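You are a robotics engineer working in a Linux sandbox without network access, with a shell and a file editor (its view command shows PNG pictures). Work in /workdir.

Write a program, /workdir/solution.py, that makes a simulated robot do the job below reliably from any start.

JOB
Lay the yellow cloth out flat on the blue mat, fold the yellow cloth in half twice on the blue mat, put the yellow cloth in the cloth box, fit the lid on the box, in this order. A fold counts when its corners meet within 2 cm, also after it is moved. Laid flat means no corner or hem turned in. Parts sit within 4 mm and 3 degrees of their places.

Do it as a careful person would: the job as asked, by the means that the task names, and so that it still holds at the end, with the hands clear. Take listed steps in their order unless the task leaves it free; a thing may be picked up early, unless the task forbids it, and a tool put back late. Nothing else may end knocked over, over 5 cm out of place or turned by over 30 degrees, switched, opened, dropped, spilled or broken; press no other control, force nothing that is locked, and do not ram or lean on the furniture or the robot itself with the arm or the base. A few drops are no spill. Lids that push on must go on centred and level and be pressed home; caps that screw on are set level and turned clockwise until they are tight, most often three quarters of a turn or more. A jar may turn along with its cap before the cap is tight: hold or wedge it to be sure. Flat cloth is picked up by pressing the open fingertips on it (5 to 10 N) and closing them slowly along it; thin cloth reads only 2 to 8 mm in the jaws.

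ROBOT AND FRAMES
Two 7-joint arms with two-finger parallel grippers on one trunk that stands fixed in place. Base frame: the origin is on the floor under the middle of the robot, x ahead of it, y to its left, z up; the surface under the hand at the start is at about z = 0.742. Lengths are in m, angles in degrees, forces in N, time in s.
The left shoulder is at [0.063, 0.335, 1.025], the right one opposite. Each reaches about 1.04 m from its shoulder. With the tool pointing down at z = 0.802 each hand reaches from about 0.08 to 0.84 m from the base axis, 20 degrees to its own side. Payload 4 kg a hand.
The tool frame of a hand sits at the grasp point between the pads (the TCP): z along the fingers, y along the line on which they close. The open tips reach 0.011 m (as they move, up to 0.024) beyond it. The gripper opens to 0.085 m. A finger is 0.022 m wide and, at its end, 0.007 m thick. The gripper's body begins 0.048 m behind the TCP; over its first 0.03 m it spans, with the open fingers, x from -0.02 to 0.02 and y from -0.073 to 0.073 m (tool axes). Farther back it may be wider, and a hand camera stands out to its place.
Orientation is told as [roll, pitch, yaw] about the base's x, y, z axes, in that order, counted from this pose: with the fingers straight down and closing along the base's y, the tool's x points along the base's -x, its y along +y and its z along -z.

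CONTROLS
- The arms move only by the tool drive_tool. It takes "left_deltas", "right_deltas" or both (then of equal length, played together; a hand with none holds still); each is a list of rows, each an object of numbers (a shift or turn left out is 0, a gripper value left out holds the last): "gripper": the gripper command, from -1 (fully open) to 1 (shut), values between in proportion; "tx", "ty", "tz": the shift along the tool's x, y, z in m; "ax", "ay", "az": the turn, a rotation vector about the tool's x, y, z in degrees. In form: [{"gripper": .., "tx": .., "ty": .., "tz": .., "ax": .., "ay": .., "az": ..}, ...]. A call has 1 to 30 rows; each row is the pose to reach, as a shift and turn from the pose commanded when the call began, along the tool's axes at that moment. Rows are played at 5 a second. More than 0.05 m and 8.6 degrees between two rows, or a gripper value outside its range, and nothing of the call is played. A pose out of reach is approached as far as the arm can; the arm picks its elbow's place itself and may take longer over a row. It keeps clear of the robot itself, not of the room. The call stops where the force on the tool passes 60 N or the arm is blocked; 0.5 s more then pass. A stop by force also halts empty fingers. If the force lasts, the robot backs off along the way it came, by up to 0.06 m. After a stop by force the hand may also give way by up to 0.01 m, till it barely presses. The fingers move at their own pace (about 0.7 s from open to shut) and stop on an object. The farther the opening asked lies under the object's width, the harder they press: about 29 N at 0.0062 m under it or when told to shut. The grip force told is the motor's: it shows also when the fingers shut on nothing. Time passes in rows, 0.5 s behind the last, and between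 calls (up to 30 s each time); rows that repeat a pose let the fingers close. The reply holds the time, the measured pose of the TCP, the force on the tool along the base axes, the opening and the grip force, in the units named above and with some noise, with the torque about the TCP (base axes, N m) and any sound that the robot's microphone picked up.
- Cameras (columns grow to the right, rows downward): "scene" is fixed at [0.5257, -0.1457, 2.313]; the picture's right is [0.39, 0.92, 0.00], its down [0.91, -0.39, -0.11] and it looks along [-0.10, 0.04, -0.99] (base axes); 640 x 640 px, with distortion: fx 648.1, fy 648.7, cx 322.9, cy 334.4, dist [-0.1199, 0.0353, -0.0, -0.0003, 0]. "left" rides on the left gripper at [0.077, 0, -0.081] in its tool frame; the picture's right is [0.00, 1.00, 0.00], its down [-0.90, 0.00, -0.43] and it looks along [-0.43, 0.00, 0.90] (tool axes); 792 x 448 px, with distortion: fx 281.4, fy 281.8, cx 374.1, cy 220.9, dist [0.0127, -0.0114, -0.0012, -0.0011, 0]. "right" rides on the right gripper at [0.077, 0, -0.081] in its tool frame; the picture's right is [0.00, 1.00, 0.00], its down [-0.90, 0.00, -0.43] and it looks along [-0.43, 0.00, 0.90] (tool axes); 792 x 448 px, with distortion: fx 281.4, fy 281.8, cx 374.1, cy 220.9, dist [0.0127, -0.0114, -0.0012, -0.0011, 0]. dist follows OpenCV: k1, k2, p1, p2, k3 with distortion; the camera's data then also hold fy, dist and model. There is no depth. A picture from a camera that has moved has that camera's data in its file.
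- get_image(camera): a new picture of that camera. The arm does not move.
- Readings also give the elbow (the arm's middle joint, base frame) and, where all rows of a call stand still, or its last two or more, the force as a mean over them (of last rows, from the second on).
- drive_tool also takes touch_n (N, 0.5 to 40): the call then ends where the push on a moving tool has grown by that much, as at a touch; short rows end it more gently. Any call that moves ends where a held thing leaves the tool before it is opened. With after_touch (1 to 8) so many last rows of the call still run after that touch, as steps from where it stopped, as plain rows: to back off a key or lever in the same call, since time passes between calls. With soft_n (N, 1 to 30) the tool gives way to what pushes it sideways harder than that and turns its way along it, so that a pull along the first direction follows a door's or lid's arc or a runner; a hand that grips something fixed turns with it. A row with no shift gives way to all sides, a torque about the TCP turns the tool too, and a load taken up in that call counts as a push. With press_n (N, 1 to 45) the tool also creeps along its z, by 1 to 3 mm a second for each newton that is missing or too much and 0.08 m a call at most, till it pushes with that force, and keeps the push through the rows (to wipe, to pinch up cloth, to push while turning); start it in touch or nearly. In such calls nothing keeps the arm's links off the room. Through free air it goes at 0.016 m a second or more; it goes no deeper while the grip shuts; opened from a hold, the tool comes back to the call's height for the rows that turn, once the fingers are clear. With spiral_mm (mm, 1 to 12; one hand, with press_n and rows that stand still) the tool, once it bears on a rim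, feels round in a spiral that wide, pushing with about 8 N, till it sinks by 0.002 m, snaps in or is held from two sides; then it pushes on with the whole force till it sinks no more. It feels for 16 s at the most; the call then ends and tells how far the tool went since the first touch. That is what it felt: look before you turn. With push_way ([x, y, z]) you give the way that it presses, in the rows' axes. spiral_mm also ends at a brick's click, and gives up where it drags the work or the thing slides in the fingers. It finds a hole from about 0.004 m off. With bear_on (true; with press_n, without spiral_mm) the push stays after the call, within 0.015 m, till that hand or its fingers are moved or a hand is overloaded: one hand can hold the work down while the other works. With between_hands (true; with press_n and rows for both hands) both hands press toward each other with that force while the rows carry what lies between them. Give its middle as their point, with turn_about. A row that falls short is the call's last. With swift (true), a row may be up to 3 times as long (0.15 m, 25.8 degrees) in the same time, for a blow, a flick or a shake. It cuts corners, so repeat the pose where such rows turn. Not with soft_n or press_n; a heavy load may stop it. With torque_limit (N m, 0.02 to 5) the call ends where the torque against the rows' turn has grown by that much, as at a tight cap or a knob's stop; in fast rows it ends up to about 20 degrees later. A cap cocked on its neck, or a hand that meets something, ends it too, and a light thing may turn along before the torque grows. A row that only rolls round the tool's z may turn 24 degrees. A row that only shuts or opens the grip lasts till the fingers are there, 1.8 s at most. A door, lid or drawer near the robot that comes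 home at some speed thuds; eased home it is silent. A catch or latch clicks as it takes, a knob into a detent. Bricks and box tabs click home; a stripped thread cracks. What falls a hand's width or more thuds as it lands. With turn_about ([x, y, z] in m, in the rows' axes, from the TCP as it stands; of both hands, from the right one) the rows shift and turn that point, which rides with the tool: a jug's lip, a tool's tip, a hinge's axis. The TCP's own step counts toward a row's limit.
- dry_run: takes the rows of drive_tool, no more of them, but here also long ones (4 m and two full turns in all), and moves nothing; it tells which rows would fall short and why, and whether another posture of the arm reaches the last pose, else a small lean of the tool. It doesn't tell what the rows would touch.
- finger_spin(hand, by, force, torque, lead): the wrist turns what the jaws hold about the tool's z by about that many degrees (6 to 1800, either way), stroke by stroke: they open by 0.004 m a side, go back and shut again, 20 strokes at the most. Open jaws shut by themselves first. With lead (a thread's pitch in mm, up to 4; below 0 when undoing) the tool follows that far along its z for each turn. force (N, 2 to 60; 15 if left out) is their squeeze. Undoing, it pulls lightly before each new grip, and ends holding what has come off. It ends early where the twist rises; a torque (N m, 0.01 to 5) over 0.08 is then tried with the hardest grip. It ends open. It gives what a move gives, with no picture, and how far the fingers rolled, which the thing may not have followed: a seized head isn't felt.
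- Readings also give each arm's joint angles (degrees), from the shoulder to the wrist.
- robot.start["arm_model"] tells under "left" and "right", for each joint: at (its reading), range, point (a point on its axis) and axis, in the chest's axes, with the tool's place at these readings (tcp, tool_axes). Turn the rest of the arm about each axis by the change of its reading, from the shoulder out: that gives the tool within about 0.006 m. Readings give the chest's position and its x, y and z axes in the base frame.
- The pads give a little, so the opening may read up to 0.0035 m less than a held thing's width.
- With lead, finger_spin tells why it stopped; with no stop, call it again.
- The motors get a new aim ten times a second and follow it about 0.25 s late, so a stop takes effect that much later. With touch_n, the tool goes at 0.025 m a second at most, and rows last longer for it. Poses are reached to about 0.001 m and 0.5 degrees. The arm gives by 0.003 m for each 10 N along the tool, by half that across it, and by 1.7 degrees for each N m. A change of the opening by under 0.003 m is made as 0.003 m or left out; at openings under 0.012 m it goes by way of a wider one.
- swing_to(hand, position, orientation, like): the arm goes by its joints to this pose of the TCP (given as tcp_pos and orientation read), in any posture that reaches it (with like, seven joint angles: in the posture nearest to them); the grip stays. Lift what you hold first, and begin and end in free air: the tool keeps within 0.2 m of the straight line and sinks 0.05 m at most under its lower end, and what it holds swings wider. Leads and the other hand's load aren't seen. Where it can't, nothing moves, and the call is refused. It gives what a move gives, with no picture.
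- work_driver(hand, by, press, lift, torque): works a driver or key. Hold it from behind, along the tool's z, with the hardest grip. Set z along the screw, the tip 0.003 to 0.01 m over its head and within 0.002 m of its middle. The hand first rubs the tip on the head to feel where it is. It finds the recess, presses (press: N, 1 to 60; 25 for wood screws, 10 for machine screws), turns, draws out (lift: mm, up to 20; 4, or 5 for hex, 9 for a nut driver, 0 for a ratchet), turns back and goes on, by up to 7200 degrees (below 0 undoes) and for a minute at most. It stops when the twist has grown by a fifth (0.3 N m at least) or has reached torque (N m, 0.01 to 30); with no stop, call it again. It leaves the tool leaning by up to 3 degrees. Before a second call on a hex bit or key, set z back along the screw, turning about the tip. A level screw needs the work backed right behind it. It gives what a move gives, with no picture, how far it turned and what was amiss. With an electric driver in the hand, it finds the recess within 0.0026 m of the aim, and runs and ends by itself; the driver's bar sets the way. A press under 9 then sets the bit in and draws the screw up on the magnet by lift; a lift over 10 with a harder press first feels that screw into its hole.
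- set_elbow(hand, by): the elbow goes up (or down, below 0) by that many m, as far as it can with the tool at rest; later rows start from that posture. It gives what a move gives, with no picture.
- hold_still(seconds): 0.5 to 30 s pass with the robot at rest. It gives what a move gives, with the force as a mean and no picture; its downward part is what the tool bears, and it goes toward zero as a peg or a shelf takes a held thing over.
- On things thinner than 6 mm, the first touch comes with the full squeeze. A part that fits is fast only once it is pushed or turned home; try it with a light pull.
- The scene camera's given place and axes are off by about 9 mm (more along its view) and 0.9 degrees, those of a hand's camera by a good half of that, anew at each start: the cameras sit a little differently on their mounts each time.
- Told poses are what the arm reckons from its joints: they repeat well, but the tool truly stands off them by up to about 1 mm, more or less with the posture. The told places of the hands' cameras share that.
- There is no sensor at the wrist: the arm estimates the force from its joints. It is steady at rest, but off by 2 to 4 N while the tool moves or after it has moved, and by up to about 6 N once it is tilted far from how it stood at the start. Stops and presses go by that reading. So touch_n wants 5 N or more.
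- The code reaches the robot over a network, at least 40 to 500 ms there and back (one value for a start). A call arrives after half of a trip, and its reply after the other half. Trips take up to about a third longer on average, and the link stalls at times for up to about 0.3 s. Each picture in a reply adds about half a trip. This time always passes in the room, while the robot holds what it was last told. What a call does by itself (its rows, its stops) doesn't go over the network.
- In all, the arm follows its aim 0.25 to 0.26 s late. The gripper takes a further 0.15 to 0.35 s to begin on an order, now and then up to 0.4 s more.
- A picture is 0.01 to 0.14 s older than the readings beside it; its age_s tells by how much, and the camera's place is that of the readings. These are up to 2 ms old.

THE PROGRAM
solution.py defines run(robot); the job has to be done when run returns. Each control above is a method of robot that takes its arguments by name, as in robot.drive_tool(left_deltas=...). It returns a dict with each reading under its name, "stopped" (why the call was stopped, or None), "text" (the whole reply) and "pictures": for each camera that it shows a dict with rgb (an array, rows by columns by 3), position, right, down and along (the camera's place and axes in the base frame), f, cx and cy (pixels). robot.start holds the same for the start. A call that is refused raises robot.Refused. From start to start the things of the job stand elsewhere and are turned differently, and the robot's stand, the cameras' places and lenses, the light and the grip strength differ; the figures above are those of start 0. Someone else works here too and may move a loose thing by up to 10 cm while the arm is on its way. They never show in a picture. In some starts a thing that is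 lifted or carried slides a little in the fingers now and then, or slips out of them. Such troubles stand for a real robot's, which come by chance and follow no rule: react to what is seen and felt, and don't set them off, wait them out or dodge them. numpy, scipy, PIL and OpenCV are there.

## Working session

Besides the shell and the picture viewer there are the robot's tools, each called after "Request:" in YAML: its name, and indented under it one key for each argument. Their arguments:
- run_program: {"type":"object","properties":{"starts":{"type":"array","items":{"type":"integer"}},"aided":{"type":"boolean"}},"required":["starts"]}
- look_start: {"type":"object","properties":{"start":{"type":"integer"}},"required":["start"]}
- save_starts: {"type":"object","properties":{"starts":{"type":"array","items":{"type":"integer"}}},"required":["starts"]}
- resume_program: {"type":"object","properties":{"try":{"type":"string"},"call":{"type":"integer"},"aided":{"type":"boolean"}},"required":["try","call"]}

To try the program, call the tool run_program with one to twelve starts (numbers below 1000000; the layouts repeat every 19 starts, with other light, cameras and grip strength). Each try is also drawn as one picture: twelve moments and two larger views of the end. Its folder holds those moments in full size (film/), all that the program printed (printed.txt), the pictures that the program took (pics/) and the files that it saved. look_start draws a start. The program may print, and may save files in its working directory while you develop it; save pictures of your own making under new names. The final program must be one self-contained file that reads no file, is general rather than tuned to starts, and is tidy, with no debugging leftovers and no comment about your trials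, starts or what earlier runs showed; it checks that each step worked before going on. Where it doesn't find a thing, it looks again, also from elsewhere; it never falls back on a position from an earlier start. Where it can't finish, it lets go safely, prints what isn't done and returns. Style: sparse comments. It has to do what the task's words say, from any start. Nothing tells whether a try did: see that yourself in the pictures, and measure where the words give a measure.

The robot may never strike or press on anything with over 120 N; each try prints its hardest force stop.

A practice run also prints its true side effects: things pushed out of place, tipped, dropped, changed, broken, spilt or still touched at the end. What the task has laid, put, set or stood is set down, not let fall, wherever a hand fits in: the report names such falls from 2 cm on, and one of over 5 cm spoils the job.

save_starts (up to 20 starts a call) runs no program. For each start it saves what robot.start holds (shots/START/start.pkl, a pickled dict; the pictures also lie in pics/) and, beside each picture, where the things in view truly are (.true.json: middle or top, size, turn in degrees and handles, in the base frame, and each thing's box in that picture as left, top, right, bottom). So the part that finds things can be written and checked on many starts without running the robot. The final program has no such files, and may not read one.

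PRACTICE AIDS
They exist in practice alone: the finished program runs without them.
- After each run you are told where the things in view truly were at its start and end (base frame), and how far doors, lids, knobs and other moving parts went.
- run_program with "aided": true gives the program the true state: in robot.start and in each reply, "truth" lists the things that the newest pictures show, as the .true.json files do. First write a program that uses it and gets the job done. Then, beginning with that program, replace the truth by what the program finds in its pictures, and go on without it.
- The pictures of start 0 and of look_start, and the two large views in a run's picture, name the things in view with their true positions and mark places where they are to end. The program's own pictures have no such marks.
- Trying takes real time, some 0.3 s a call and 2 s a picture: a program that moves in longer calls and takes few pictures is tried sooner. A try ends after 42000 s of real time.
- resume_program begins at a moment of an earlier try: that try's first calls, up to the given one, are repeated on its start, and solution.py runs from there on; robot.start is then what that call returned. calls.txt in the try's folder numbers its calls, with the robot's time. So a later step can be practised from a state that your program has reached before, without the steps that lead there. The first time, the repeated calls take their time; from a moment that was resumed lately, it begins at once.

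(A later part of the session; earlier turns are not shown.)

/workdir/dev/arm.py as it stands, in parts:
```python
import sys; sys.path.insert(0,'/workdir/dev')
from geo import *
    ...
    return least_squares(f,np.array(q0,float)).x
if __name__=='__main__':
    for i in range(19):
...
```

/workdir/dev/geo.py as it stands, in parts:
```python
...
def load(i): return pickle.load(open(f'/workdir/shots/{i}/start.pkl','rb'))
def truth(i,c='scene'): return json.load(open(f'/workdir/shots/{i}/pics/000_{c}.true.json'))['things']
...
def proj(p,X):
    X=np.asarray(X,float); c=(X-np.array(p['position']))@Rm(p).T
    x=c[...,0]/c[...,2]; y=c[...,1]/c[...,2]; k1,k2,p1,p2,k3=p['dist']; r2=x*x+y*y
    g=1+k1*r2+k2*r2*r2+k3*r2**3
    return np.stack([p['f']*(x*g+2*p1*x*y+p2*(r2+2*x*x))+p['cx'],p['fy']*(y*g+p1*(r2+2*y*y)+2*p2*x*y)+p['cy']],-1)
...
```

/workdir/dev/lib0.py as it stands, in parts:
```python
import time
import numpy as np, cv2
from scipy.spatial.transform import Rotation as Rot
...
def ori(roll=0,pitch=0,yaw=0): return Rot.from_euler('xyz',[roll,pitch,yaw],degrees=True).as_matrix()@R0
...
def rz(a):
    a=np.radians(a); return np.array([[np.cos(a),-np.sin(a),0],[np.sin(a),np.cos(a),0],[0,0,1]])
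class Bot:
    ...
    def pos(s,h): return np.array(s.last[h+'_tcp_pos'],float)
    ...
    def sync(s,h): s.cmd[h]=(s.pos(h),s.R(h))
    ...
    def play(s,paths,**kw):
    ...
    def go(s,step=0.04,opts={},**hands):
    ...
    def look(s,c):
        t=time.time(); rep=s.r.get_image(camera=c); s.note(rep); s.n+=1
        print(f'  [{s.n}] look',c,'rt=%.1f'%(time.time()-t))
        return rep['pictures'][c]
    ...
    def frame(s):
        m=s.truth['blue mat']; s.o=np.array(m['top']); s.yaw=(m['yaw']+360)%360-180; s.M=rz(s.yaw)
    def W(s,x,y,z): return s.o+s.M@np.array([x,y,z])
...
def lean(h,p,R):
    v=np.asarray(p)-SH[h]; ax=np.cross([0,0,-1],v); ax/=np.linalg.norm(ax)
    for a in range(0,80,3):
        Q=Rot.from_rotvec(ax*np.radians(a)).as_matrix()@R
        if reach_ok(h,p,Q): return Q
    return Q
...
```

```bash
cd /workdir; cat > dev/mont.py <<'E'
import sys, glob, cv2, numpy as np, os, json
sys.path.insert(0,'/workdir/dev')
from geo import proj
# usage: mont.py out height cols file...
def scene_crop(f,h):
    p=json.load(open(f[:-4]+'.json')); im=cv2.imread(f)
    c=proj(p,[0.5,0,0.8]); r=int(p['f']*0.42/(p['position'][2]-0.8))
    ang=np.degrees(np.arctan2(p['right'][0],p['right'][1]))
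    M=cv2.getRotationMatrix2D((float(c[0]),float(c[1])),-ang,h/2/r); M[:,2]+=np.array([h/2,h/2])-c
    return cv2.warpAffine(im,M,(h,h),flags=cv2.INTER_CUBIC)
def tile(f,h):
    im=cv2.imread(f)
    if f.endswith('_scene.png'): im=scene_crop(f,h)
    else: im=cv2.resize(im,(int(im.shape[1]*h/im.shape[0]),h),interpolation=cv2.INTER_AREA)
    lab=f.split('runs/')[-1].replace('/pics/',' ').replace('_start',':')[:-4]
    cv2.putText(im,lab,(3,13),0,0.42,(0,0,0),3); cv2.putText(im,lab,(3,13),0,0.42,(255,255,255),1)
    return im
def mont(fs,h=300,W=1800,out='/tmp/a.png'):
    rows=[[]]; w=0
    for f in fs:
        if f=='/': rows.append([]); w=0; continue
        t=tile(f,h)
        if w+t.shape[1]>W: rows.append([]); w=0
        rows[-1].append(t); w+=t.shape[1]
    rows=[np.hstack(r) for r in rows if r]; W=max(r.shape[1] for r in rows)
    cv2.imwrite(out,np.vstack([np.pad(r,((0,0),(0,W-r.shape[1]),(0,0))) for r in rows]))
if __name__=='__main__':
    mont(sys.argv[2:],int(sys.argv[1]))
E
python3 dev/mont.py 250 $(for s in 1 4 11; do ls runs/004_start$s/pics/*scene.png | tail -n +2; echo /; ls runs/004_start$s/pics/*right.png | tail -n +2 | sed -n '1p;3p;4p;5p'; echo /; done); grep -h CLOTH runs/004_start11/printed.txt
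```

```text
CLOTH {'centre': [0.54, -0.019, 0.762], 'top_z': 0.812, 'own_corners': [[0.499, -0.015, 0.743], [0.465, -0.084, 0.748], [0.551, -0.105, 0.748], [0.639, 0.129, 0.743]], 'lies_open': 0.26}
CLOTH {'centre': [0.453, -0.089, 0.987], 'top_z': 1.25, 'own_corners': [[0.414, -0.093, 0.904], [0.512, -0.051, 0.757], [0.413, -0.173, 0.925], [0.457, -0.083, 1.25]], 'lies_open': 0.15}
CLOTH {'centre': [0.487, 0.058, 0.775], 'top_z': 0.93, 'own_corners': [[0.422, 0.035, 0.744], [0.539, -0.076, 0.744], [0.371, 0.047, 0.743], [0.444, 0.201, 0.93]], 'lies_open': 0.37}
CLOTH {'centre': [0.479, -0.054, 1.01], 'top_z': 1.075, 'own_corners': [[0.467, -0.102, 0.917], [0.487, -0.213, 1.049], [0.494, -0.041, 0.834], [0.474, 0.197, 1.061]], 'lies_open': 0.16}
CLOTH {'centre': [0.394, -0.029, 0.75], 'top_z': 0.791, 'own_corners': [[0.462, -0.092, 0.743], [0.373, -0.176, 0.743], [0.582, -0.029, 0.743], [0.354, 0.198, 0.791]], 'lies_open': 0.49}
CLOTH {'centre': [0.473, -0.011, 0.944], 'top_z': 1.111, 'own_corners': [[0.441, 0.131, 0.759], [0.461, -0.153, 0.804], [0.486, -0.164, 1.097], [0.475, 0.151, 1.111]], 'lies_open': 0.1}
CLOTH {'centre': [0.465, -0.017, 0.748], 'top_z': 0.784, 'own_corners': [[0.506, 0.131, 0.743], [0.564, -0.147, 0.743], [0.344, -0.169, 0.752], [0.329, 0.145, 0.761]], 'lies_open': 0.62}
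CLOTH {'centre': [0.466, -0.017, 0.748], 'top_z': 0.782, 'own_corners': [[0.506, 0.131, 0.743], [0.564, -0.147, 0.743], [0.346, -0.169, 0.76], [0.33, 0.131, 0.765]], 'lies_open': 0.62}
```

View /tmp/a.png

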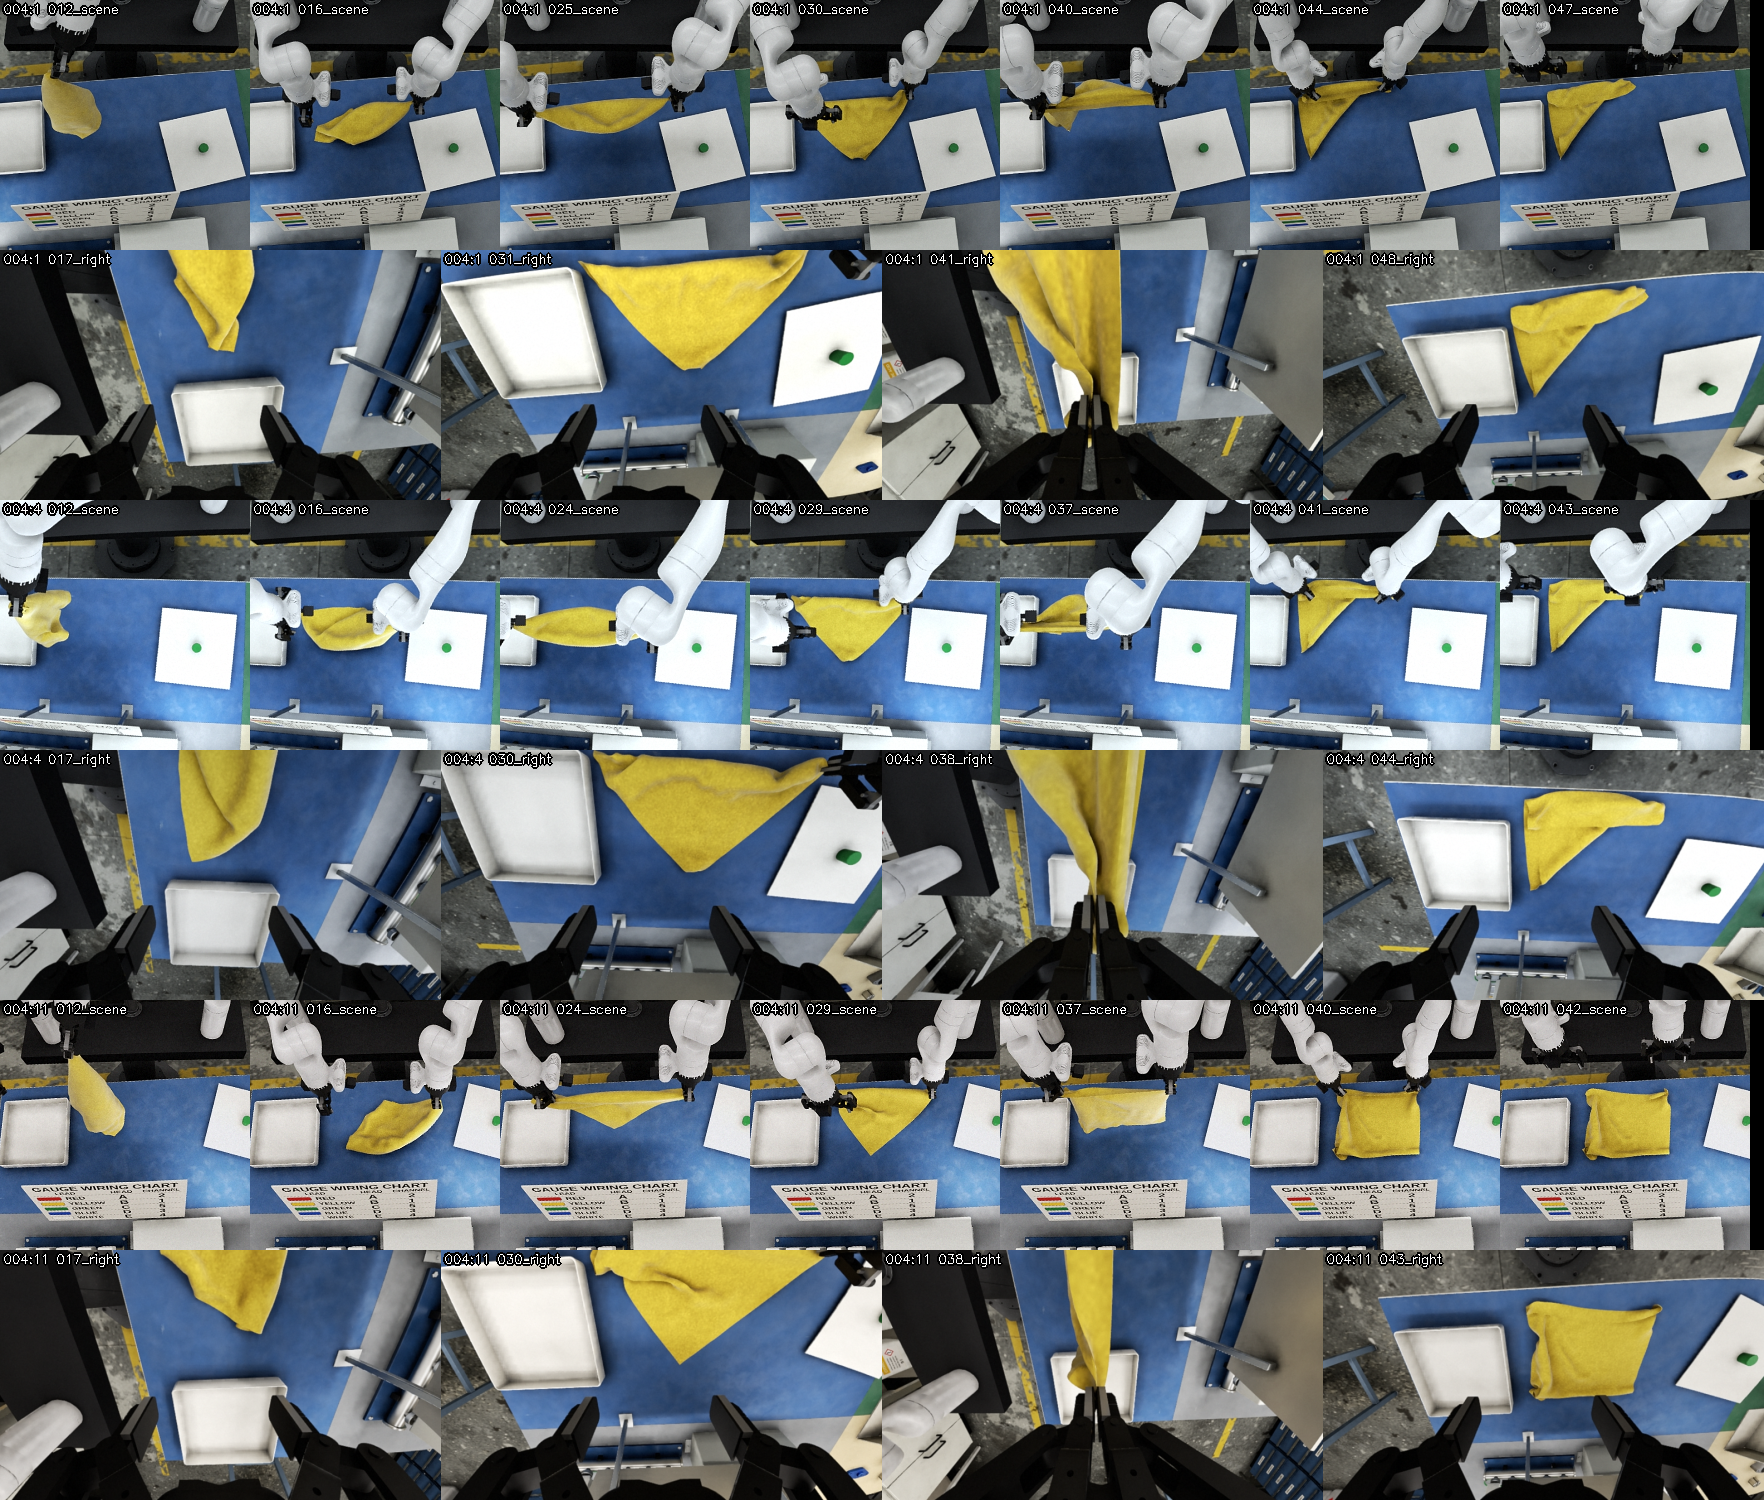

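```bash
cd /workdir; sed -n 27,33p runs/004_start11/calls.txt; python3 - <<'E'
s=open('dev/lib0.py').read()
s=s.replace("import time\n","import time, builtins\n_log=open('log.txt','w')\ndef print(*a): builtins.print(*a,file=_log,flush=True)\n")
s+='''
def L(b,h,x,y,z,yaw,w=None,roll=0,pitch=0):
    p=b.W(x,y,z); return (p,lean(h,p,rz(b.yaw)@Rot.from_euler('xy',[roll,pitch],degrees=True).as_matrix()@ori(0,0,yaw)),w)
def both(b,pts,half,yc=0.03,**kw):
    return b.go(left=[L(b,'left',p[0],yc+half,*p[1:]) for p in pts],right=[L(b,'right',p[0],yc-half,p[1],-p[2],*p[3:]) for p in pts],**kw)
def mc(b):
    c=b.truth['yellow cloth']; K=(np.array(c['own_corners'])-b.o)@b.M
    print('MAT',K.round(3).tolist(),'open',c['lies_open'],'top',round(c['top_z']-0.742,3)); return K
'''
open('dev/lib0.py','w').write(s)
E
cat > dev/e3.py <<'E'
def run(robot):
    b=Bot(robot); b.look('scene'); b.frame(); mc(b)
    both(b,[(-0.15,0.44,90)],0.15)
    both(b,[(-0.15,0.44,90)],0.19,step=0.004,opts=dict(touch_n=5))
    half=np.linalg.norm(b.pos('left')-b.pos('right'))/2; print('half',half); half-=0.005
    both(b,[(-0.15,0.44,90)],half)
    b.look('scene'); mc(b)
    both(b,[(-0.27,0.42,90),(-0.27,0.38,90),(-0.20,0.33,90),(0.0,0.12,90),(0.11,0.032,90)],half,step=0.025)
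    b.look('scene'); b.look('left'); b.look('right'); mc(b)
    both(b,[(0.11,0.028,90),(0.11,0.028,90,0.03),(0.11,0.03,90,0.03),(0.11,0.07,90,0.03)],half,step=0.01)
    b.look('left'); b.look('right'); mc(b)
    both(b,[(0.05,0.15,60),(-0.1,0.35,10,0.085)],half)
    b.look('scene'); b.look('left'); mc(b)
E
cat dev/lib0.py dev/e3.py > solution.py
```

```text
27 55.2 s drive_tool
28 56.5 s drive_tool
29 59.6 s drive_tool
30 59.7 s get_image
31 59.8 s get_image
32 64.4 s drive_tool
33 64.5 s get_image
```

Request:
resume_program:
  try: "004_start11"
  call: 29
  aided: true

```text
start 11: the program ran to its end; ended at 77 s after 15 calls; force stops 0; side effects: none; picture: runs/005_start11/film.png
truly, at the start (base frame, m): yellow cloth middle [0.54, -0.019, 0.762], its own corners [[0.499, -0.015, 0.743], [0.465, -0.084, 0.748], [0.551, -0.105, 0.748], [0.639, 0.129, 0.743]], 26% lying open; blue mat top [0.531, -0.002, 0.742], turned -178.0 degrees; cloth box top [0.498, -0.348, 0.746], turned -88.0 degrees; box lid middle [0.465, 0.425, 0.761], turned -106.0 degrees; cloth box middle [0.498, -0.348, 0.764], turned -88.0 degrees
truly, at the end (base frame, m): yellow cloth middle [0.491, 0.03, 0.744], its own corners [[0.301, 0.181, 0.743], [0.368, -0.109, 0.772], [0.664, -0.123, 0.751], [0.651, 0.212, 0.759]], 92% lying open; blue mat top [0.531, -0.002, 0.742], turned -178.0 degrees; cloth box top [0.498, -0.348, 0.746], turned -88.0 degrees; box lid middle [0.465, 0.425, 0.761], turned -106.0 degrees; cloth box middle [0.498, -0.348, 0.764], turned -88.0 degrees
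```

```bash
cd /workdir; ls runs/005_start11; cut -c1-170 runs/005_start11/log.txt; python3 dev/mont.py 330 $(ls runs/005_start11/pics/*.png | tail -n 8)
```

```text
calls.txt
film
film.png
log.txt
pics
printed.txt
solution.py
  [1] look scene rt=1.0
MAT [[-0.068, 0.138, 0.017], [-0.069, -0.146, 0.062], [-0.051, -0.16, 0.355], [-0.051, 0.155, 0.369]] open 0.09 top 0.369
  [2] t=61.2 rt=6.6 left pos [0.375  0.1725 1.1819] err 0.0003 ori [-0.1, 0.2, 92.0] F [0.1, 0.0, -0.6] w 0.0012 34.9  [-1, 7, -32, 75, 4, 99, 58]
  [2] t=61.2 rt=6.6 right pos [ 0.3854 -0.1265  1.1818] err 0.0007 ori [0.1, -0.1, -88.4] F [0.0, 0.2, 0.9] w 0.0024 4.8  [31, 10, -2, 70, 0, 100, 59]
  [3] t=62.5 rt=5.1 left pos [0.3746 0.178  1.1813] err 0.0347 ori [0.0, 0.4, 91.8] F [-0.2, -1.2, -0.1] w 0.0012 34.6 stopped in row 3 (right hand): the force [-2, 7, -3
  [3] t=62.5 rt=5.1 right pos [ 0.3863 -0.1314  1.1826] err 0.0357 ori [-0.3, -0.1, -88.4] F [0.1, 2.9, -0.7] w 0.0024 3.9 stopped in row 3 (right hand): the force [30, 1
half 0.1548119342944852
  [4] t=63.2 rt=2.8 left pos [0.3753 0.173  1.1818] err 0.0007 ori [0.1, -0.4, 92.3] F [-0.9, 1.2, -1.5] w 0.0012 34.5  [0, 8, -32, 74, 4, 99, 57]
  [4] t=63.2 rt=2.8 right pos [ 0.3858 -0.1276  1.1808] err 0.0015 ori [0.2, -0.1, -87.9] F [1.3, -0.3, 0.4] w 0.0024 4.1  [30, 10, -2, 71, 0, 99, 60]
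  [5] look scene rt=1.0
MAT [[-0.196, 0.159, 0.077], [-0.175, -0.1, 0.124], [-0.149, -0.124, 0.416], [-0.15, 0.185, 0.428]] open 0.11 top 0.428
  [6] t=69.8 rt=27.3 left pos [0.6349 0.1865 0.7736] err 0.0050 ori [0.1, -0.4, 92.2] F [-0.9, 0.9, -0.9] w 0.0012 34.7  [4, 56, -21, 72, 22, 56, 59]
  [6] t=69.8 rt=27.3 right pos [ 0.6464 -0.1179  0.7737] err 0.0013 ori [0.1, 0.0, -87.7] F [0.1, 1.4, 1.0] w 0.0024 4.5  [19, 58, -1, 64, 1, 58, 72]
  [7] look scene rt=1.5
  [8] look left rt=1.1
  [9] look right rt=0.9
MAT [[-0.227, 0.189, 0.001], [-0.167, -0.103, 0.029], [0.112, -0.123, 0.008], [0.111, 0.189, 0.019]] open 0.89 top 0.029
  [10] t=73.0 rt=8.9 left pos [0.6351 0.1862 0.8123] err 0.0047 ori [0.1, -0.3, 92.2] F [-0.4, 1.2, -0.9] w 0.0304 0.1  [3, 54, -22, 70, 21, 60, 60]
  [10] t=73.0 rt=8.9 right pos [ 0.6459 -0.1174  0.812 ] err 0.0009 ori [0.2, 0.0, -87.7] F [0.7, 1.2, 0.4] w 0.0304 0.0  [20, 55, 0, 63, 0, 62, 72]
  [11] look left rt=0.8
  [12] look right rt=0.7
MAT [[-0.223, 0.191, 0.001], [-0.167, -0.101, 0.03], [0.129, -0.126, 0.009], [0.127, 0.21, 0.017]] open 0.92 top 0.03
  [13] t=76.7 rt=2.6 left pos [0.4265 0.1761 1.0925] err 0.0026 ori [0.5, -0.2, 12.1] F [-1.4, 1.0, 0.2] w 0.0852 0.0  [-16, 19, -54, 83, 16, 86, 130]
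  [13] t=76.7 rt=2.6 right pos [ 0.4362 -0.1249  1.0899] err 0.0023 ori [-0.1, 0.0, -7.7] F [-0.2, 0.0, 0.6] w 0.0852 0.0  [11, 18, -25, 79, 8, 85, 137]
  [14] look scene rt=1.0
  [15] look left rt=0.6
MAT [[-0.223, 0.191, 0.001], [-0.167, -0.101, 0.03], [0.129, -0.126, 0.009], [0.127, 0.21, 0.017]] open 0.92 top 0.03
```

View /tmp/a.png

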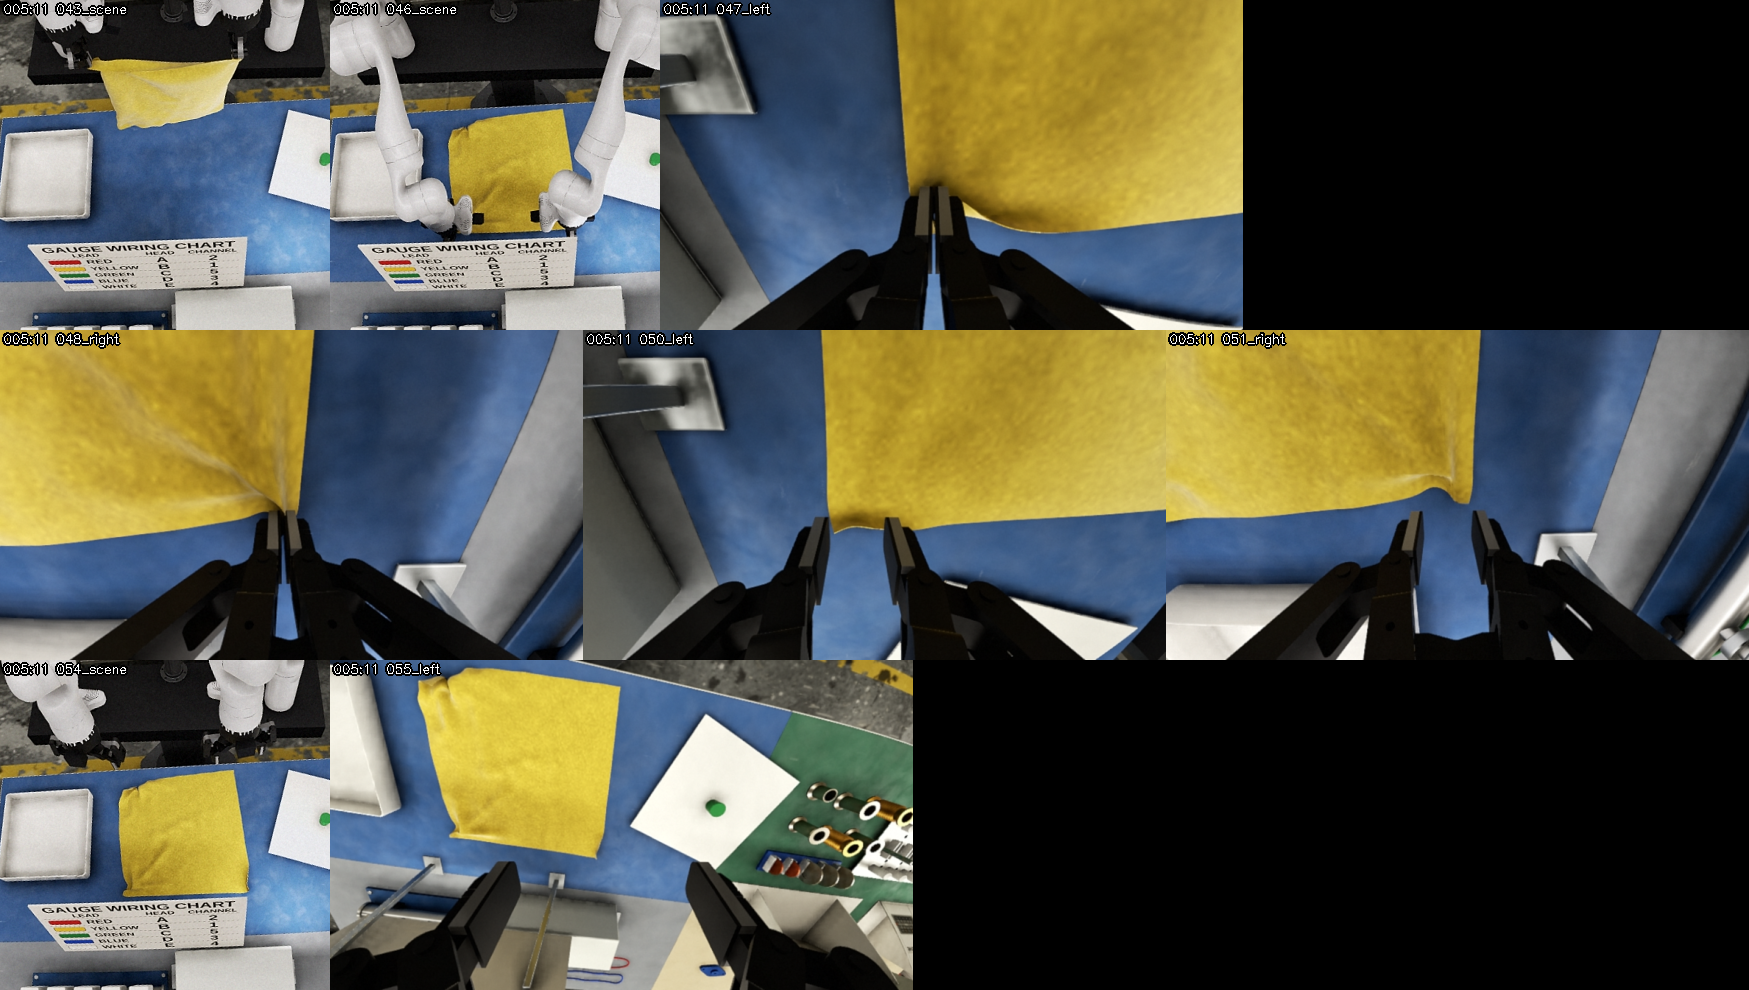

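```bash
cd /workdir; python3 -c "
import cv2,numpy as np
a=cv2.imread('runs/005_start11/pics/055_left.png'); b=cv2.imread('runs/005_start11/pics/054_scene.png')
f=lambda x:cv2.resize(x,(600,600),interpolation=cv2.INTER_CUBIC)
c=cv2.imread('runs/004_start11/pics/030_right.png'); d=cv2.imread('runs/004_start11/pics/017_right.png')
cv2.imwrite('/tmp/a.png',np.hstack([f(a[0:130,100:230]),f(d[30:280,280:530]),f(c[0:250,240:490])]))"; grep -A12 "grasp right 1" runs/004_start11/printed.txt | cut -c1-200
```

```text
grasp right 1 [ 0.539 -0.076  0.744] -68.79077386577718
  [12] t=29.1 rt=6.8 right pos [ 0.5282 -0.0527  0.7739] err 0.0027 ori [-0.2, -0.1, -68.8] F [0.0, -0.1, 1.0] w 0.04 0.0  [28, 49, -4, 84, 4, 47, 78]
  [13] t=30.5 rt=5.3 right pos [ 0.5287 -0.0521  0.7669] err 0.0170 ori [-0.2, -0.1, -68.8] F [-0.6, -0.5, 3.0] w 0.04 0.2 stopped in row 4 (right hand): the force [28, 50, -4, 84, 4, 46, 78]
  [14] t=33.5 rt=17.3 right pos [ 0.5312 -0.0513  0.7694] err 0.0036 ori [0.5, 0.2, -68.8] F [0.2, 1.9, 7.1] w 0.0036 34.7  [28, 50, -4, 85, 4, 45, 78]
  [15] t=34.6 rt=7.0 right pos [ 0.5278 -0.053   0.7847] err 0.0060 ori [-0.6, -0.1, -68.8] F [-0.2, 0.5, -0.1] w 0.0036 34.6  [28, 48, -4, 84, 4, 48, 78]
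  [16] t=37.0 rt=14.5 left pos [0.4738 0.1927 1.0734] err 0.0037 ori [-0.1, 0.4, 89.7] F [0.7, -5.1, -1.4] w 0.0012 34.8  [-4, 20, -32, 80, 10, 82, 63]
  [16] t=37.0 rt=14.5 right pos [ 0.4874 -0.1895  1.0745] err 0.0048 ori [0.2, 0.3, -89.6] F [-0.3, 8.2, 0.2] w 0.0036 34.8  [17, 19, -2, 78, 0, 83, 72]
  [17] look scene rt=1.0
  [18] look right rt=1.0
CLOTH {'centre': [0.479, -0.054, 1.01], 'top_z': 1.075, 'own_corners': [[0.467, -0.102, 0.917], [0.487, -0.213, 1.049], [0.494, -0.041, 0.834], [0.474, 0.197, 1.061]], 'lies_open': 0.16}
  [19] t=40.9 rt=22.4 left pos [0.3559 0.189  0.8035] err 0.0038 ori [-0.3, 0.4, 89.8] F [0.9, -6.6, -0.1] w 0.0012 34.7  [8, 30, -22, 127, 24, 27, 41]
  [19] t=40.9 rt=22.4 right pos [ 0.3703 -0.1951  0.7847] err 0.0046 ori [0.4, 0.3, -89.6] F [0.1, 8.3, 1.9] w 0.0036 34.7  [23, 31, 0, 127, 0, 22, 67]
  [20] t=45.7 rt=15.6 right pos [ 0.5061 -0.102   1.0224] err 0.0019 ori [-0.2, 0.1, 0.5] F [0.3, 0.5, 0.4] w 0.0852 0.1  [15, 29, -20, 74, 10, 79, 146]
```

View /tmp/a.png

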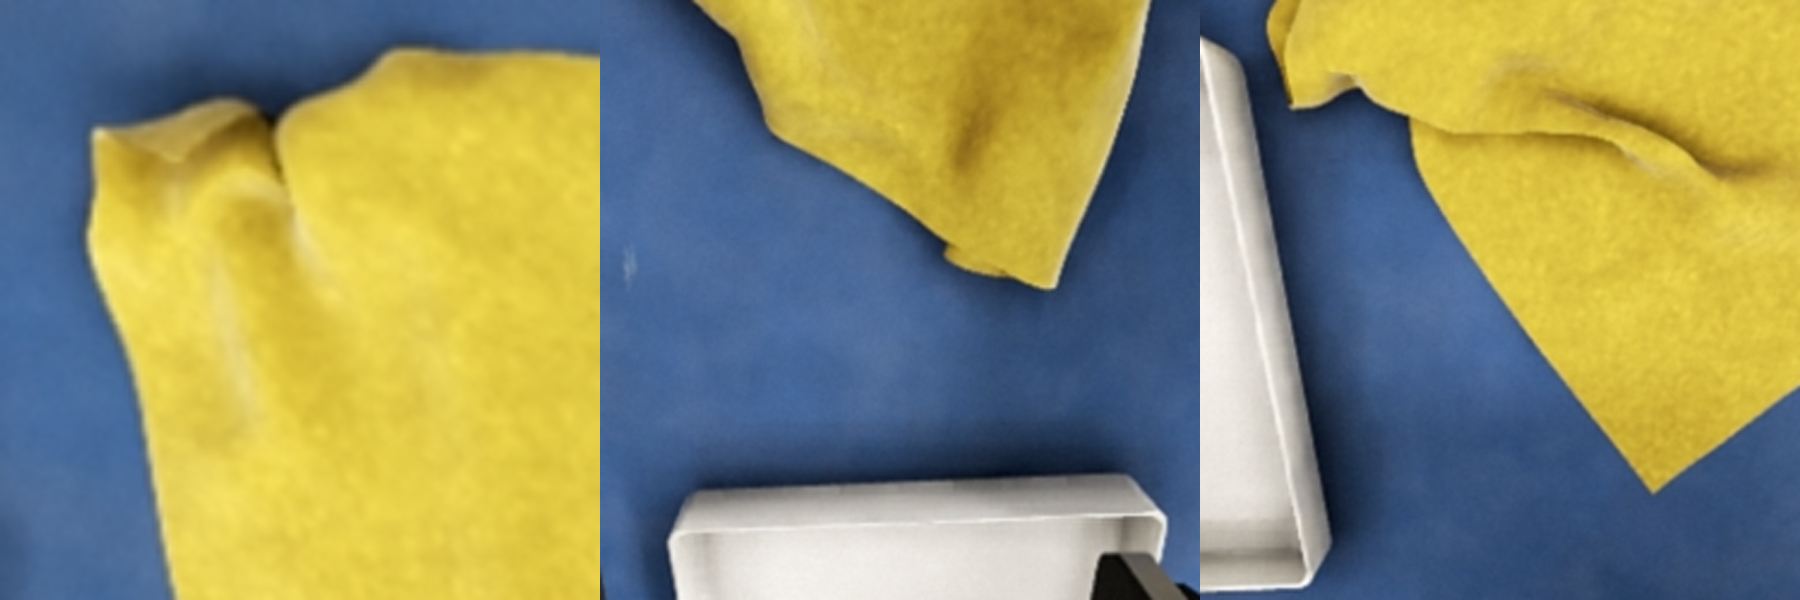

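```bash
cd /workdir; tail -3 runs/005_start11/calls.txt; cat >> dev/lib0.py <<'E'
def mpinch(b,h,x,y,yaw,w,mode='manual',end=0.0):
    P=lambda z,ww=None:L(b,h,x,y,z,yaw,ww)
    b.go(**{h:[P(0.07,w),P(0.033,w)]},step=0.03)
    b.go(**{h:P(0.012)},step=0.004,opts=dict(touch_n=6))
    p,R=b.cmd[h]
    if mode=='manual':
        n=int(w/0.004)
        rows=[(p+[0,0,-0.0012],R,w)]*2
        b.play({h:rows})
        rows=[(p+[0,0,-0.0012+0.0012*k/n+0.0003*(k%2)],R,max(end,w*(1-k/n)) if w*(1-k/n)>0.011 else end) for k in range(1,n+1)]
        b.play({h:rows+rows[-1:]*2})
    else:
        b.play({h:[(p,R,end)]*2},press_n=6)
    return P
E
cat > dev/e4.py <<'E'
def run(robot):
    b=Bot(robot); b.look('scene'); b.frame(); K=mc(b)
    b.go(right=L(b,'right',-0.13,-0.10,0.1,-10,0.085)); b.look('right')
    for x,w,mode in((-0.10,0.03,'manual'),(0.0,0.02,'press')):
        y=np.interp(x,[K[0,0],K[3,0]],[K[0,1],K[3,1]])
        P=mpinch(b,'left',x,y-w/2+0.003,0,w,mode); b.look('left')
        b.go(left=P(0.06),step=0.01); b.look('left')
        b.go(left=[P(0.03),P(0.03,w),P(0.031,w),P(0.07,0.06)],step=0.01); b.look('left'); K=mc(b)
    b.look('right')
    P=lambda z,ww=None,x=K[1,0],y=K[1,1]:L(b,'right',x,y,z,-10,ww)
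    b.go(right=[P(0.07,0.0),P(0.035)],step=0.03); b.go(right=P(0.012),step=0.004,opts=dict(touch_n=12)); b.go(right=P(0.1,0.085,-0.13,-0.1)); b.look('right'); mc(b)
E
cat dev/lib0.py dev/e4.py > solution.py
```

```text
42 76.7 s drive_tool
43 76.7 s get_image
44 76.8 s get_image
```

Request:
resume_program:
  try: "005_start11"
  call: 44
  aided: true

```text
start 11: the program ran to its end; ended at 109 s after 25 calls; force stops 0; side effects: none; picture: runs/006_start11/film.png
truly, at the start (base frame, m): yellow cloth middle [0.54, -0.019, 0.762], its own corners [[0.499, -0.015, 0.743], [0.465, -0.084, 0.748], [0.551, -0.105, 0.748], [0.639, 0.129, 0.743]], 26% lying open; blue mat top [0.531, -0.002, 0.742], turned -178.0 degrees; cloth box top [0.498, -0.348, 0.746], turned -88.0 degrees; box lid middle [0.465, 0.425, 0.761], turned -106.0 degrees; cloth box middle [0.498, -0.348, 0.764], turned -88.0 degrees
truly, at the end (base frame, m): yellow cloth middle [0.491, 0.038, 0.744], its own corners [[0.316, 0.199, 0.743], [0.363, -0.096, 0.757], [0.67, -0.122, 0.747], [0.642, 0.217, 0.758]], 90% lying open; blue mat top [0.531, -0.002, 0.742], turned -178.0 degrees; cloth box top [0.498, -0.348, 0.746], turned -88.0 degrees; box lid middle [0.465, 0.425, 0.761], turned -106.0 degrees; cloth box middle [0.498, -0.348, 0.764], turned -88.0 degrees; small copper blank middle [0.573, 0.633, 0.77], turned 2.0 degrees; flanged steel tube middle [0.469, 0.647, 0.77], turned -88.0 degrees
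```

```bash
cd /workdir; cut -c1-140 runs/006_start11/log.txt | grep -v look; python3 dev/mont.py 330 $(ls runs/006_start11/pics/*.png | tail -n 9)
```

```text
MAT [[-0.223, 0.191, 0.001], [-0.167, -0.101, 0.03], [0.129, -0.126, 0.009], [0.127, 0.21, 0.017]] open 0.92 top 0.03
  [2] t=79.6 rt=2.0 right pos [ 0.4052 -0.1061  0.8425] err 0.0009 ori [0.2, 0.1, -8.2] F [1.6, 0.4, 1.7] w 0.0852 0.1  [18, 31, -20, 110, 1
  [4] t=82.6 rt=2.1 left pos [0.4232 0.1793 0.7739] err 0.0019 ori [0.1, 0.4, 2.3] F [0.0, 0.6, -0.1] w 0.03 0.1  [-3, 43, -36, 115, 43, 36,
  [5] t=84.0 rt=3.6 left pos [0.4241 0.1791 0.7665] err 0.0125 ori [0.1, 0.3, 2.3] F [-0.1, 1.3, -0.6] w 0.03 0.5 stopped in row 4 (left han
  [6] t=85.0 rt=3.0 left pos [0.4241 0.1794 0.7664] err 0.0011 ori [0.1, 0.2, 2.3] F [-0.5, 1.2, 1.3] w 0.03 0.5  [-2, 44, -36, 115, 44, 35,
  [7] t=89.5 rt=16.1 left pos [0.4235 0.1797 0.7672] err 0.0009 ori [-0.2, 0.1, 1.9] F [0.3, 2.7, 1.6] w 0.0019 34.7  [-2, 44, -36, 116, 44,
  [9] t=90.9 rt=5.4 left pos [0.423  0.1798 0.802 ] err 0.0016 ori [-0.2, -0.3, 2.0] F [-0.1, 0.5, -2.6] w 0.0019 35.0  [-5, 40, -40, 115, 4
  [11] t=94.2 rt=8.8 left pos [0.4232 0.1797 0.8118] err 0.0014 ori [-0.2, -0.3, 2.0] F [-0.2, 1.7, -0.8] w 0.06 0.1  [-6, 39, -41, 114, 39,
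MAT [[-0.208, 0.208, 0.001], [-0.172, -0.096, 0.027], [0.135, -0.125, 0.005], [0.119, 0.214, 0.016]] open 0.9 top 0.027
  [13] t=96.0 rt=1.3 left pos [0.5226 0.2021 0.7747] err 0.0015 ori [-0.2, -0.2, 2.0] F [1.0, 2.1, 0.3] w 0.0199 0.0  [-8, 50, -39, 98, 42, 
  [14] t=97.5 rt=3.6 left pos [0.5228 0.2026 0.7672] err 0.0132 ori [-0.3, -0.3, 2.0] F [0.2, 3.0, 1.5] w 0.0199 0.1 stopped in row 5 (left 
  [15] t=99.2 rt=5.7 left pos [0.523  0.2025 0.767 ] err 0.0003 ori [-0.2, -0.3, 2.0] F [-1.0, 3.0, 6.5] w 0.0 28.1  [-8, 51, -38, 99, 42, 4
  [17] t=100.7 rt=3.0 left pos [0.5233 0.2029 0.7991] err 0.0030 ori [0.1, 0.2, 2.0] F [1.0, 0.8, -1.4] w 0.0 28.0  [-9, 48, -41, 97, 40, 50
  [19] t=103.7 rt=4.1 left pos [0.5238 0.2034 0.8089] err 0.0032 ori [0.2, 0.2, 1.9] F [-0.3, 0.7, -0.7] w 0.06 0.0  [-10, 48, -42, 96, 39, 
MAT [[-0.208, 0.208, 0.001], [-0.172, -0.096, 0.027], [0.135, -0.125, 0.005], [0.119, 0.215, 0.016]] open 0.9 top 0.027
  [22] t=105.2 rt=2.4 right pos [ 0.3624 -0.1036  0.777 ] err 0.0006 ori [0.1, 0.2, -8.3] F [0.0, 0.7, 2.3] w 0.0 26.6  [25, 36, -16, 119, 2
  [23] t=106.9 rt=6.0 right pos [ 0.363  -0.1031  0.7688] err 0.0149 ori [0.2, 0.2, -8.4] F [-0.2, 0.3, 4.3] w 0.0 26.3 stopped in row 5 (ri
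  [24] t=108.8 rt=3.3 right pos [ 0.4038 -0.107   0.8409] err 0.0014 ori [0.3, -0.1, -7.9] F [-0.1, 1.9, -0.3] w 0.0848 0.1  [17, 32, -22, 1
MAT [[-0.208, 0.208, 0.001], [-0.171, -0.088, 0.015], [0.135, -0.125, 0.005], [0.119, 0.215, 0.016]] open 0.9 top 0.019
```

View /tmp/a.png

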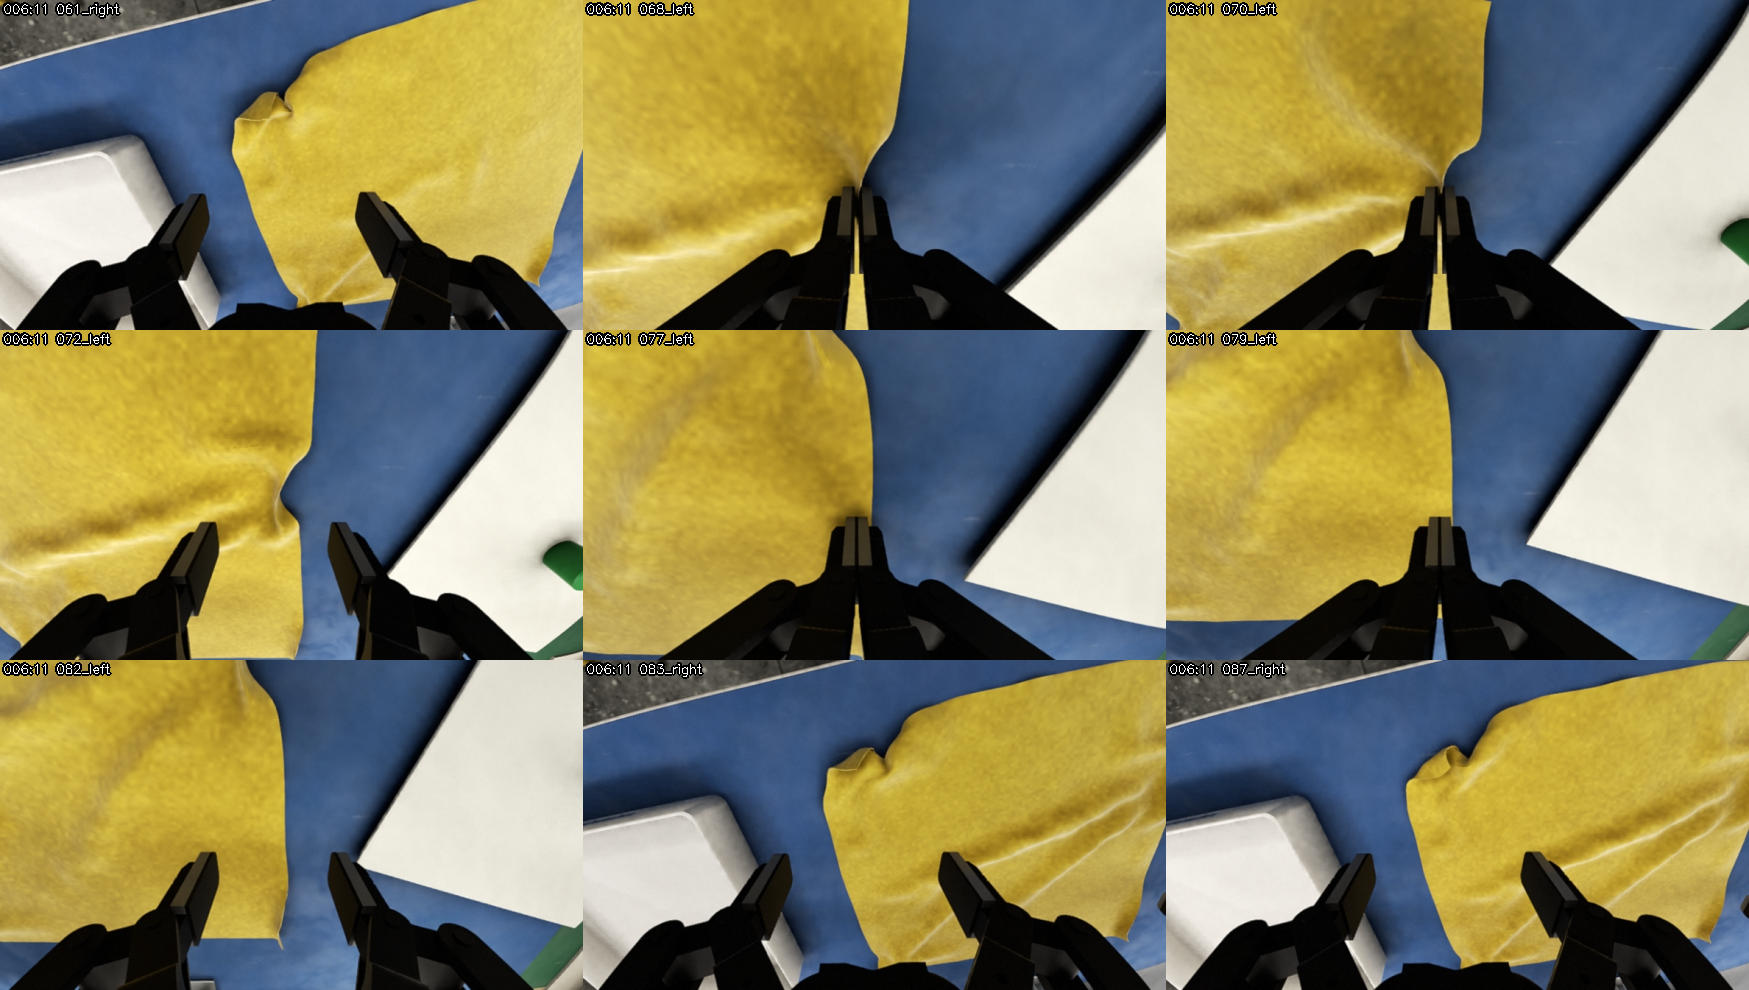

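```bash
cd /workdir; cat >> dev/lib0.py <<'E'
def resync(b):
    for h in('left','right'):
        if np.linalg.norm(b.pos(h)-b.cmd[h][0])>0.0015: b.sync(h)
def touch(b,h,x,y,yaw,w,roll=0,pitch=0):
    P=lambda z,ww=None:L(b,h,x,y,z,yaw,ww,roll,pitch)
    b.go(**{h:[P(0.08,w),P(0.034,w)]},step=0.03)
    b.go(**{h:P(0.012)},step=0.004,opts=dict(touch_n=6))
    return b.cmd[h]
E
cat > dev/e5.py <<'E'
def run(robot):
    b=Bot(robot); b.look('scene'); b.frame(); K=mc(b)
    # corner 1: left holds, right strokes
    p,R=touch(b,'left',0.0,0.08,90,0.0); b.play({'left':[(p-[0,0,0.003],R,0)]})
    tip=np.array([-0.208,-0.152])
    for ang in (45,25,65):
        d=np.array([np.cos(np.radians(ang)),np.sin(np.radians(ang))]); s=tip+d*0.13
        p,R=touch(b,'right',s[0],s[1],ang-90,0.0)
        e=b.M@np.r_[-d*0.15,0]
        b.go(right=(p+e+[0,0,-0.0005],R),step=0.008)
        b.go(right=[(p+e+[0,0,0.04],R),L(b,'right',-0.13,-0.10,0.1,-10,0.085)]); b.sync('right'); b.look('right'); K=mc(b)
    b.go(left=L(b,'left',0,0.08,0.1,90)); resync(b)
    # corner 3: spread with the fingers of one hand
    p,R=touch(b,'left',K[3,0]-0.025,K[3,1]-0.025,135,0.0)
    b.play({'left':[(p+[0,0,-0.001-0.0003*k-0.0003*(k%2)],R,0.007*k) for k in range(1,10)]})
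    b.go(left=[(p+[0,0,0.04],R),L(b,'left',0.1,0.17,0.1,20,0.085)]); resync(b); b.look('left'); K=mc(b)
    b.go(left=L(b,'left',-0.08,0.15,0.33,10,0.085),right=L(b,'right',-0.08,-0.15,0.33,-10,0.085)); b.look('left'); mc(b)
E
cat dev/lib0.py dev/e5.py > solution.py
```

```text
(no output)
```

Request:
resume_program:
  try: "005_start11"
  call: 44
  aided: true

```text
start 11: the program ran to its end; ended at 119 s after 21 calls; force stops 0; side effects: viewport cloth on the floor; picture: runs/007_start11/film.png
truly, at the start (base frame, m): yellow cloth middle [0.54, -0.019, 0.762], its own corners [[0.499, -0.015, 0.743], [0.465, -0.084, 0.748], [0.551, -0.105, 0.748], [0.639, 0.129, 0.743]], 26% lying open; blue mat top [0.531, -0.002, 0.742], turned -178.0 degrees; cloth box top [0.498, -0.348, 0.746], turned -88.0 degrees; box lid middle [0.465, 0.425, 0.761], turned -106.0 degrees; cloth box middle [0.498, -0.348, 0.764], turned -88.0 degrees
truly, at the end (base frame, m): yellow cloth middle [0.293, -0.204, 0.016], its own corners [[0.294, -0.236, 0.001], [0.375, -0.291, 0.002], [0.208, -0.131, 0.056], [0.318, -0.091, 0.001]], 23% lying open; blue mat top [0.531, -0.002, 0.742], turned -178.0 degrees; cloth box top [0.498, -0.348, 0.746], turned -88.0 degrees; box lid middle [0.465, 0.425, 0.761], turned -106.0 degrees; cloth box middle [0.498, -0.348, 0.764], turned -88.0 degrees
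```

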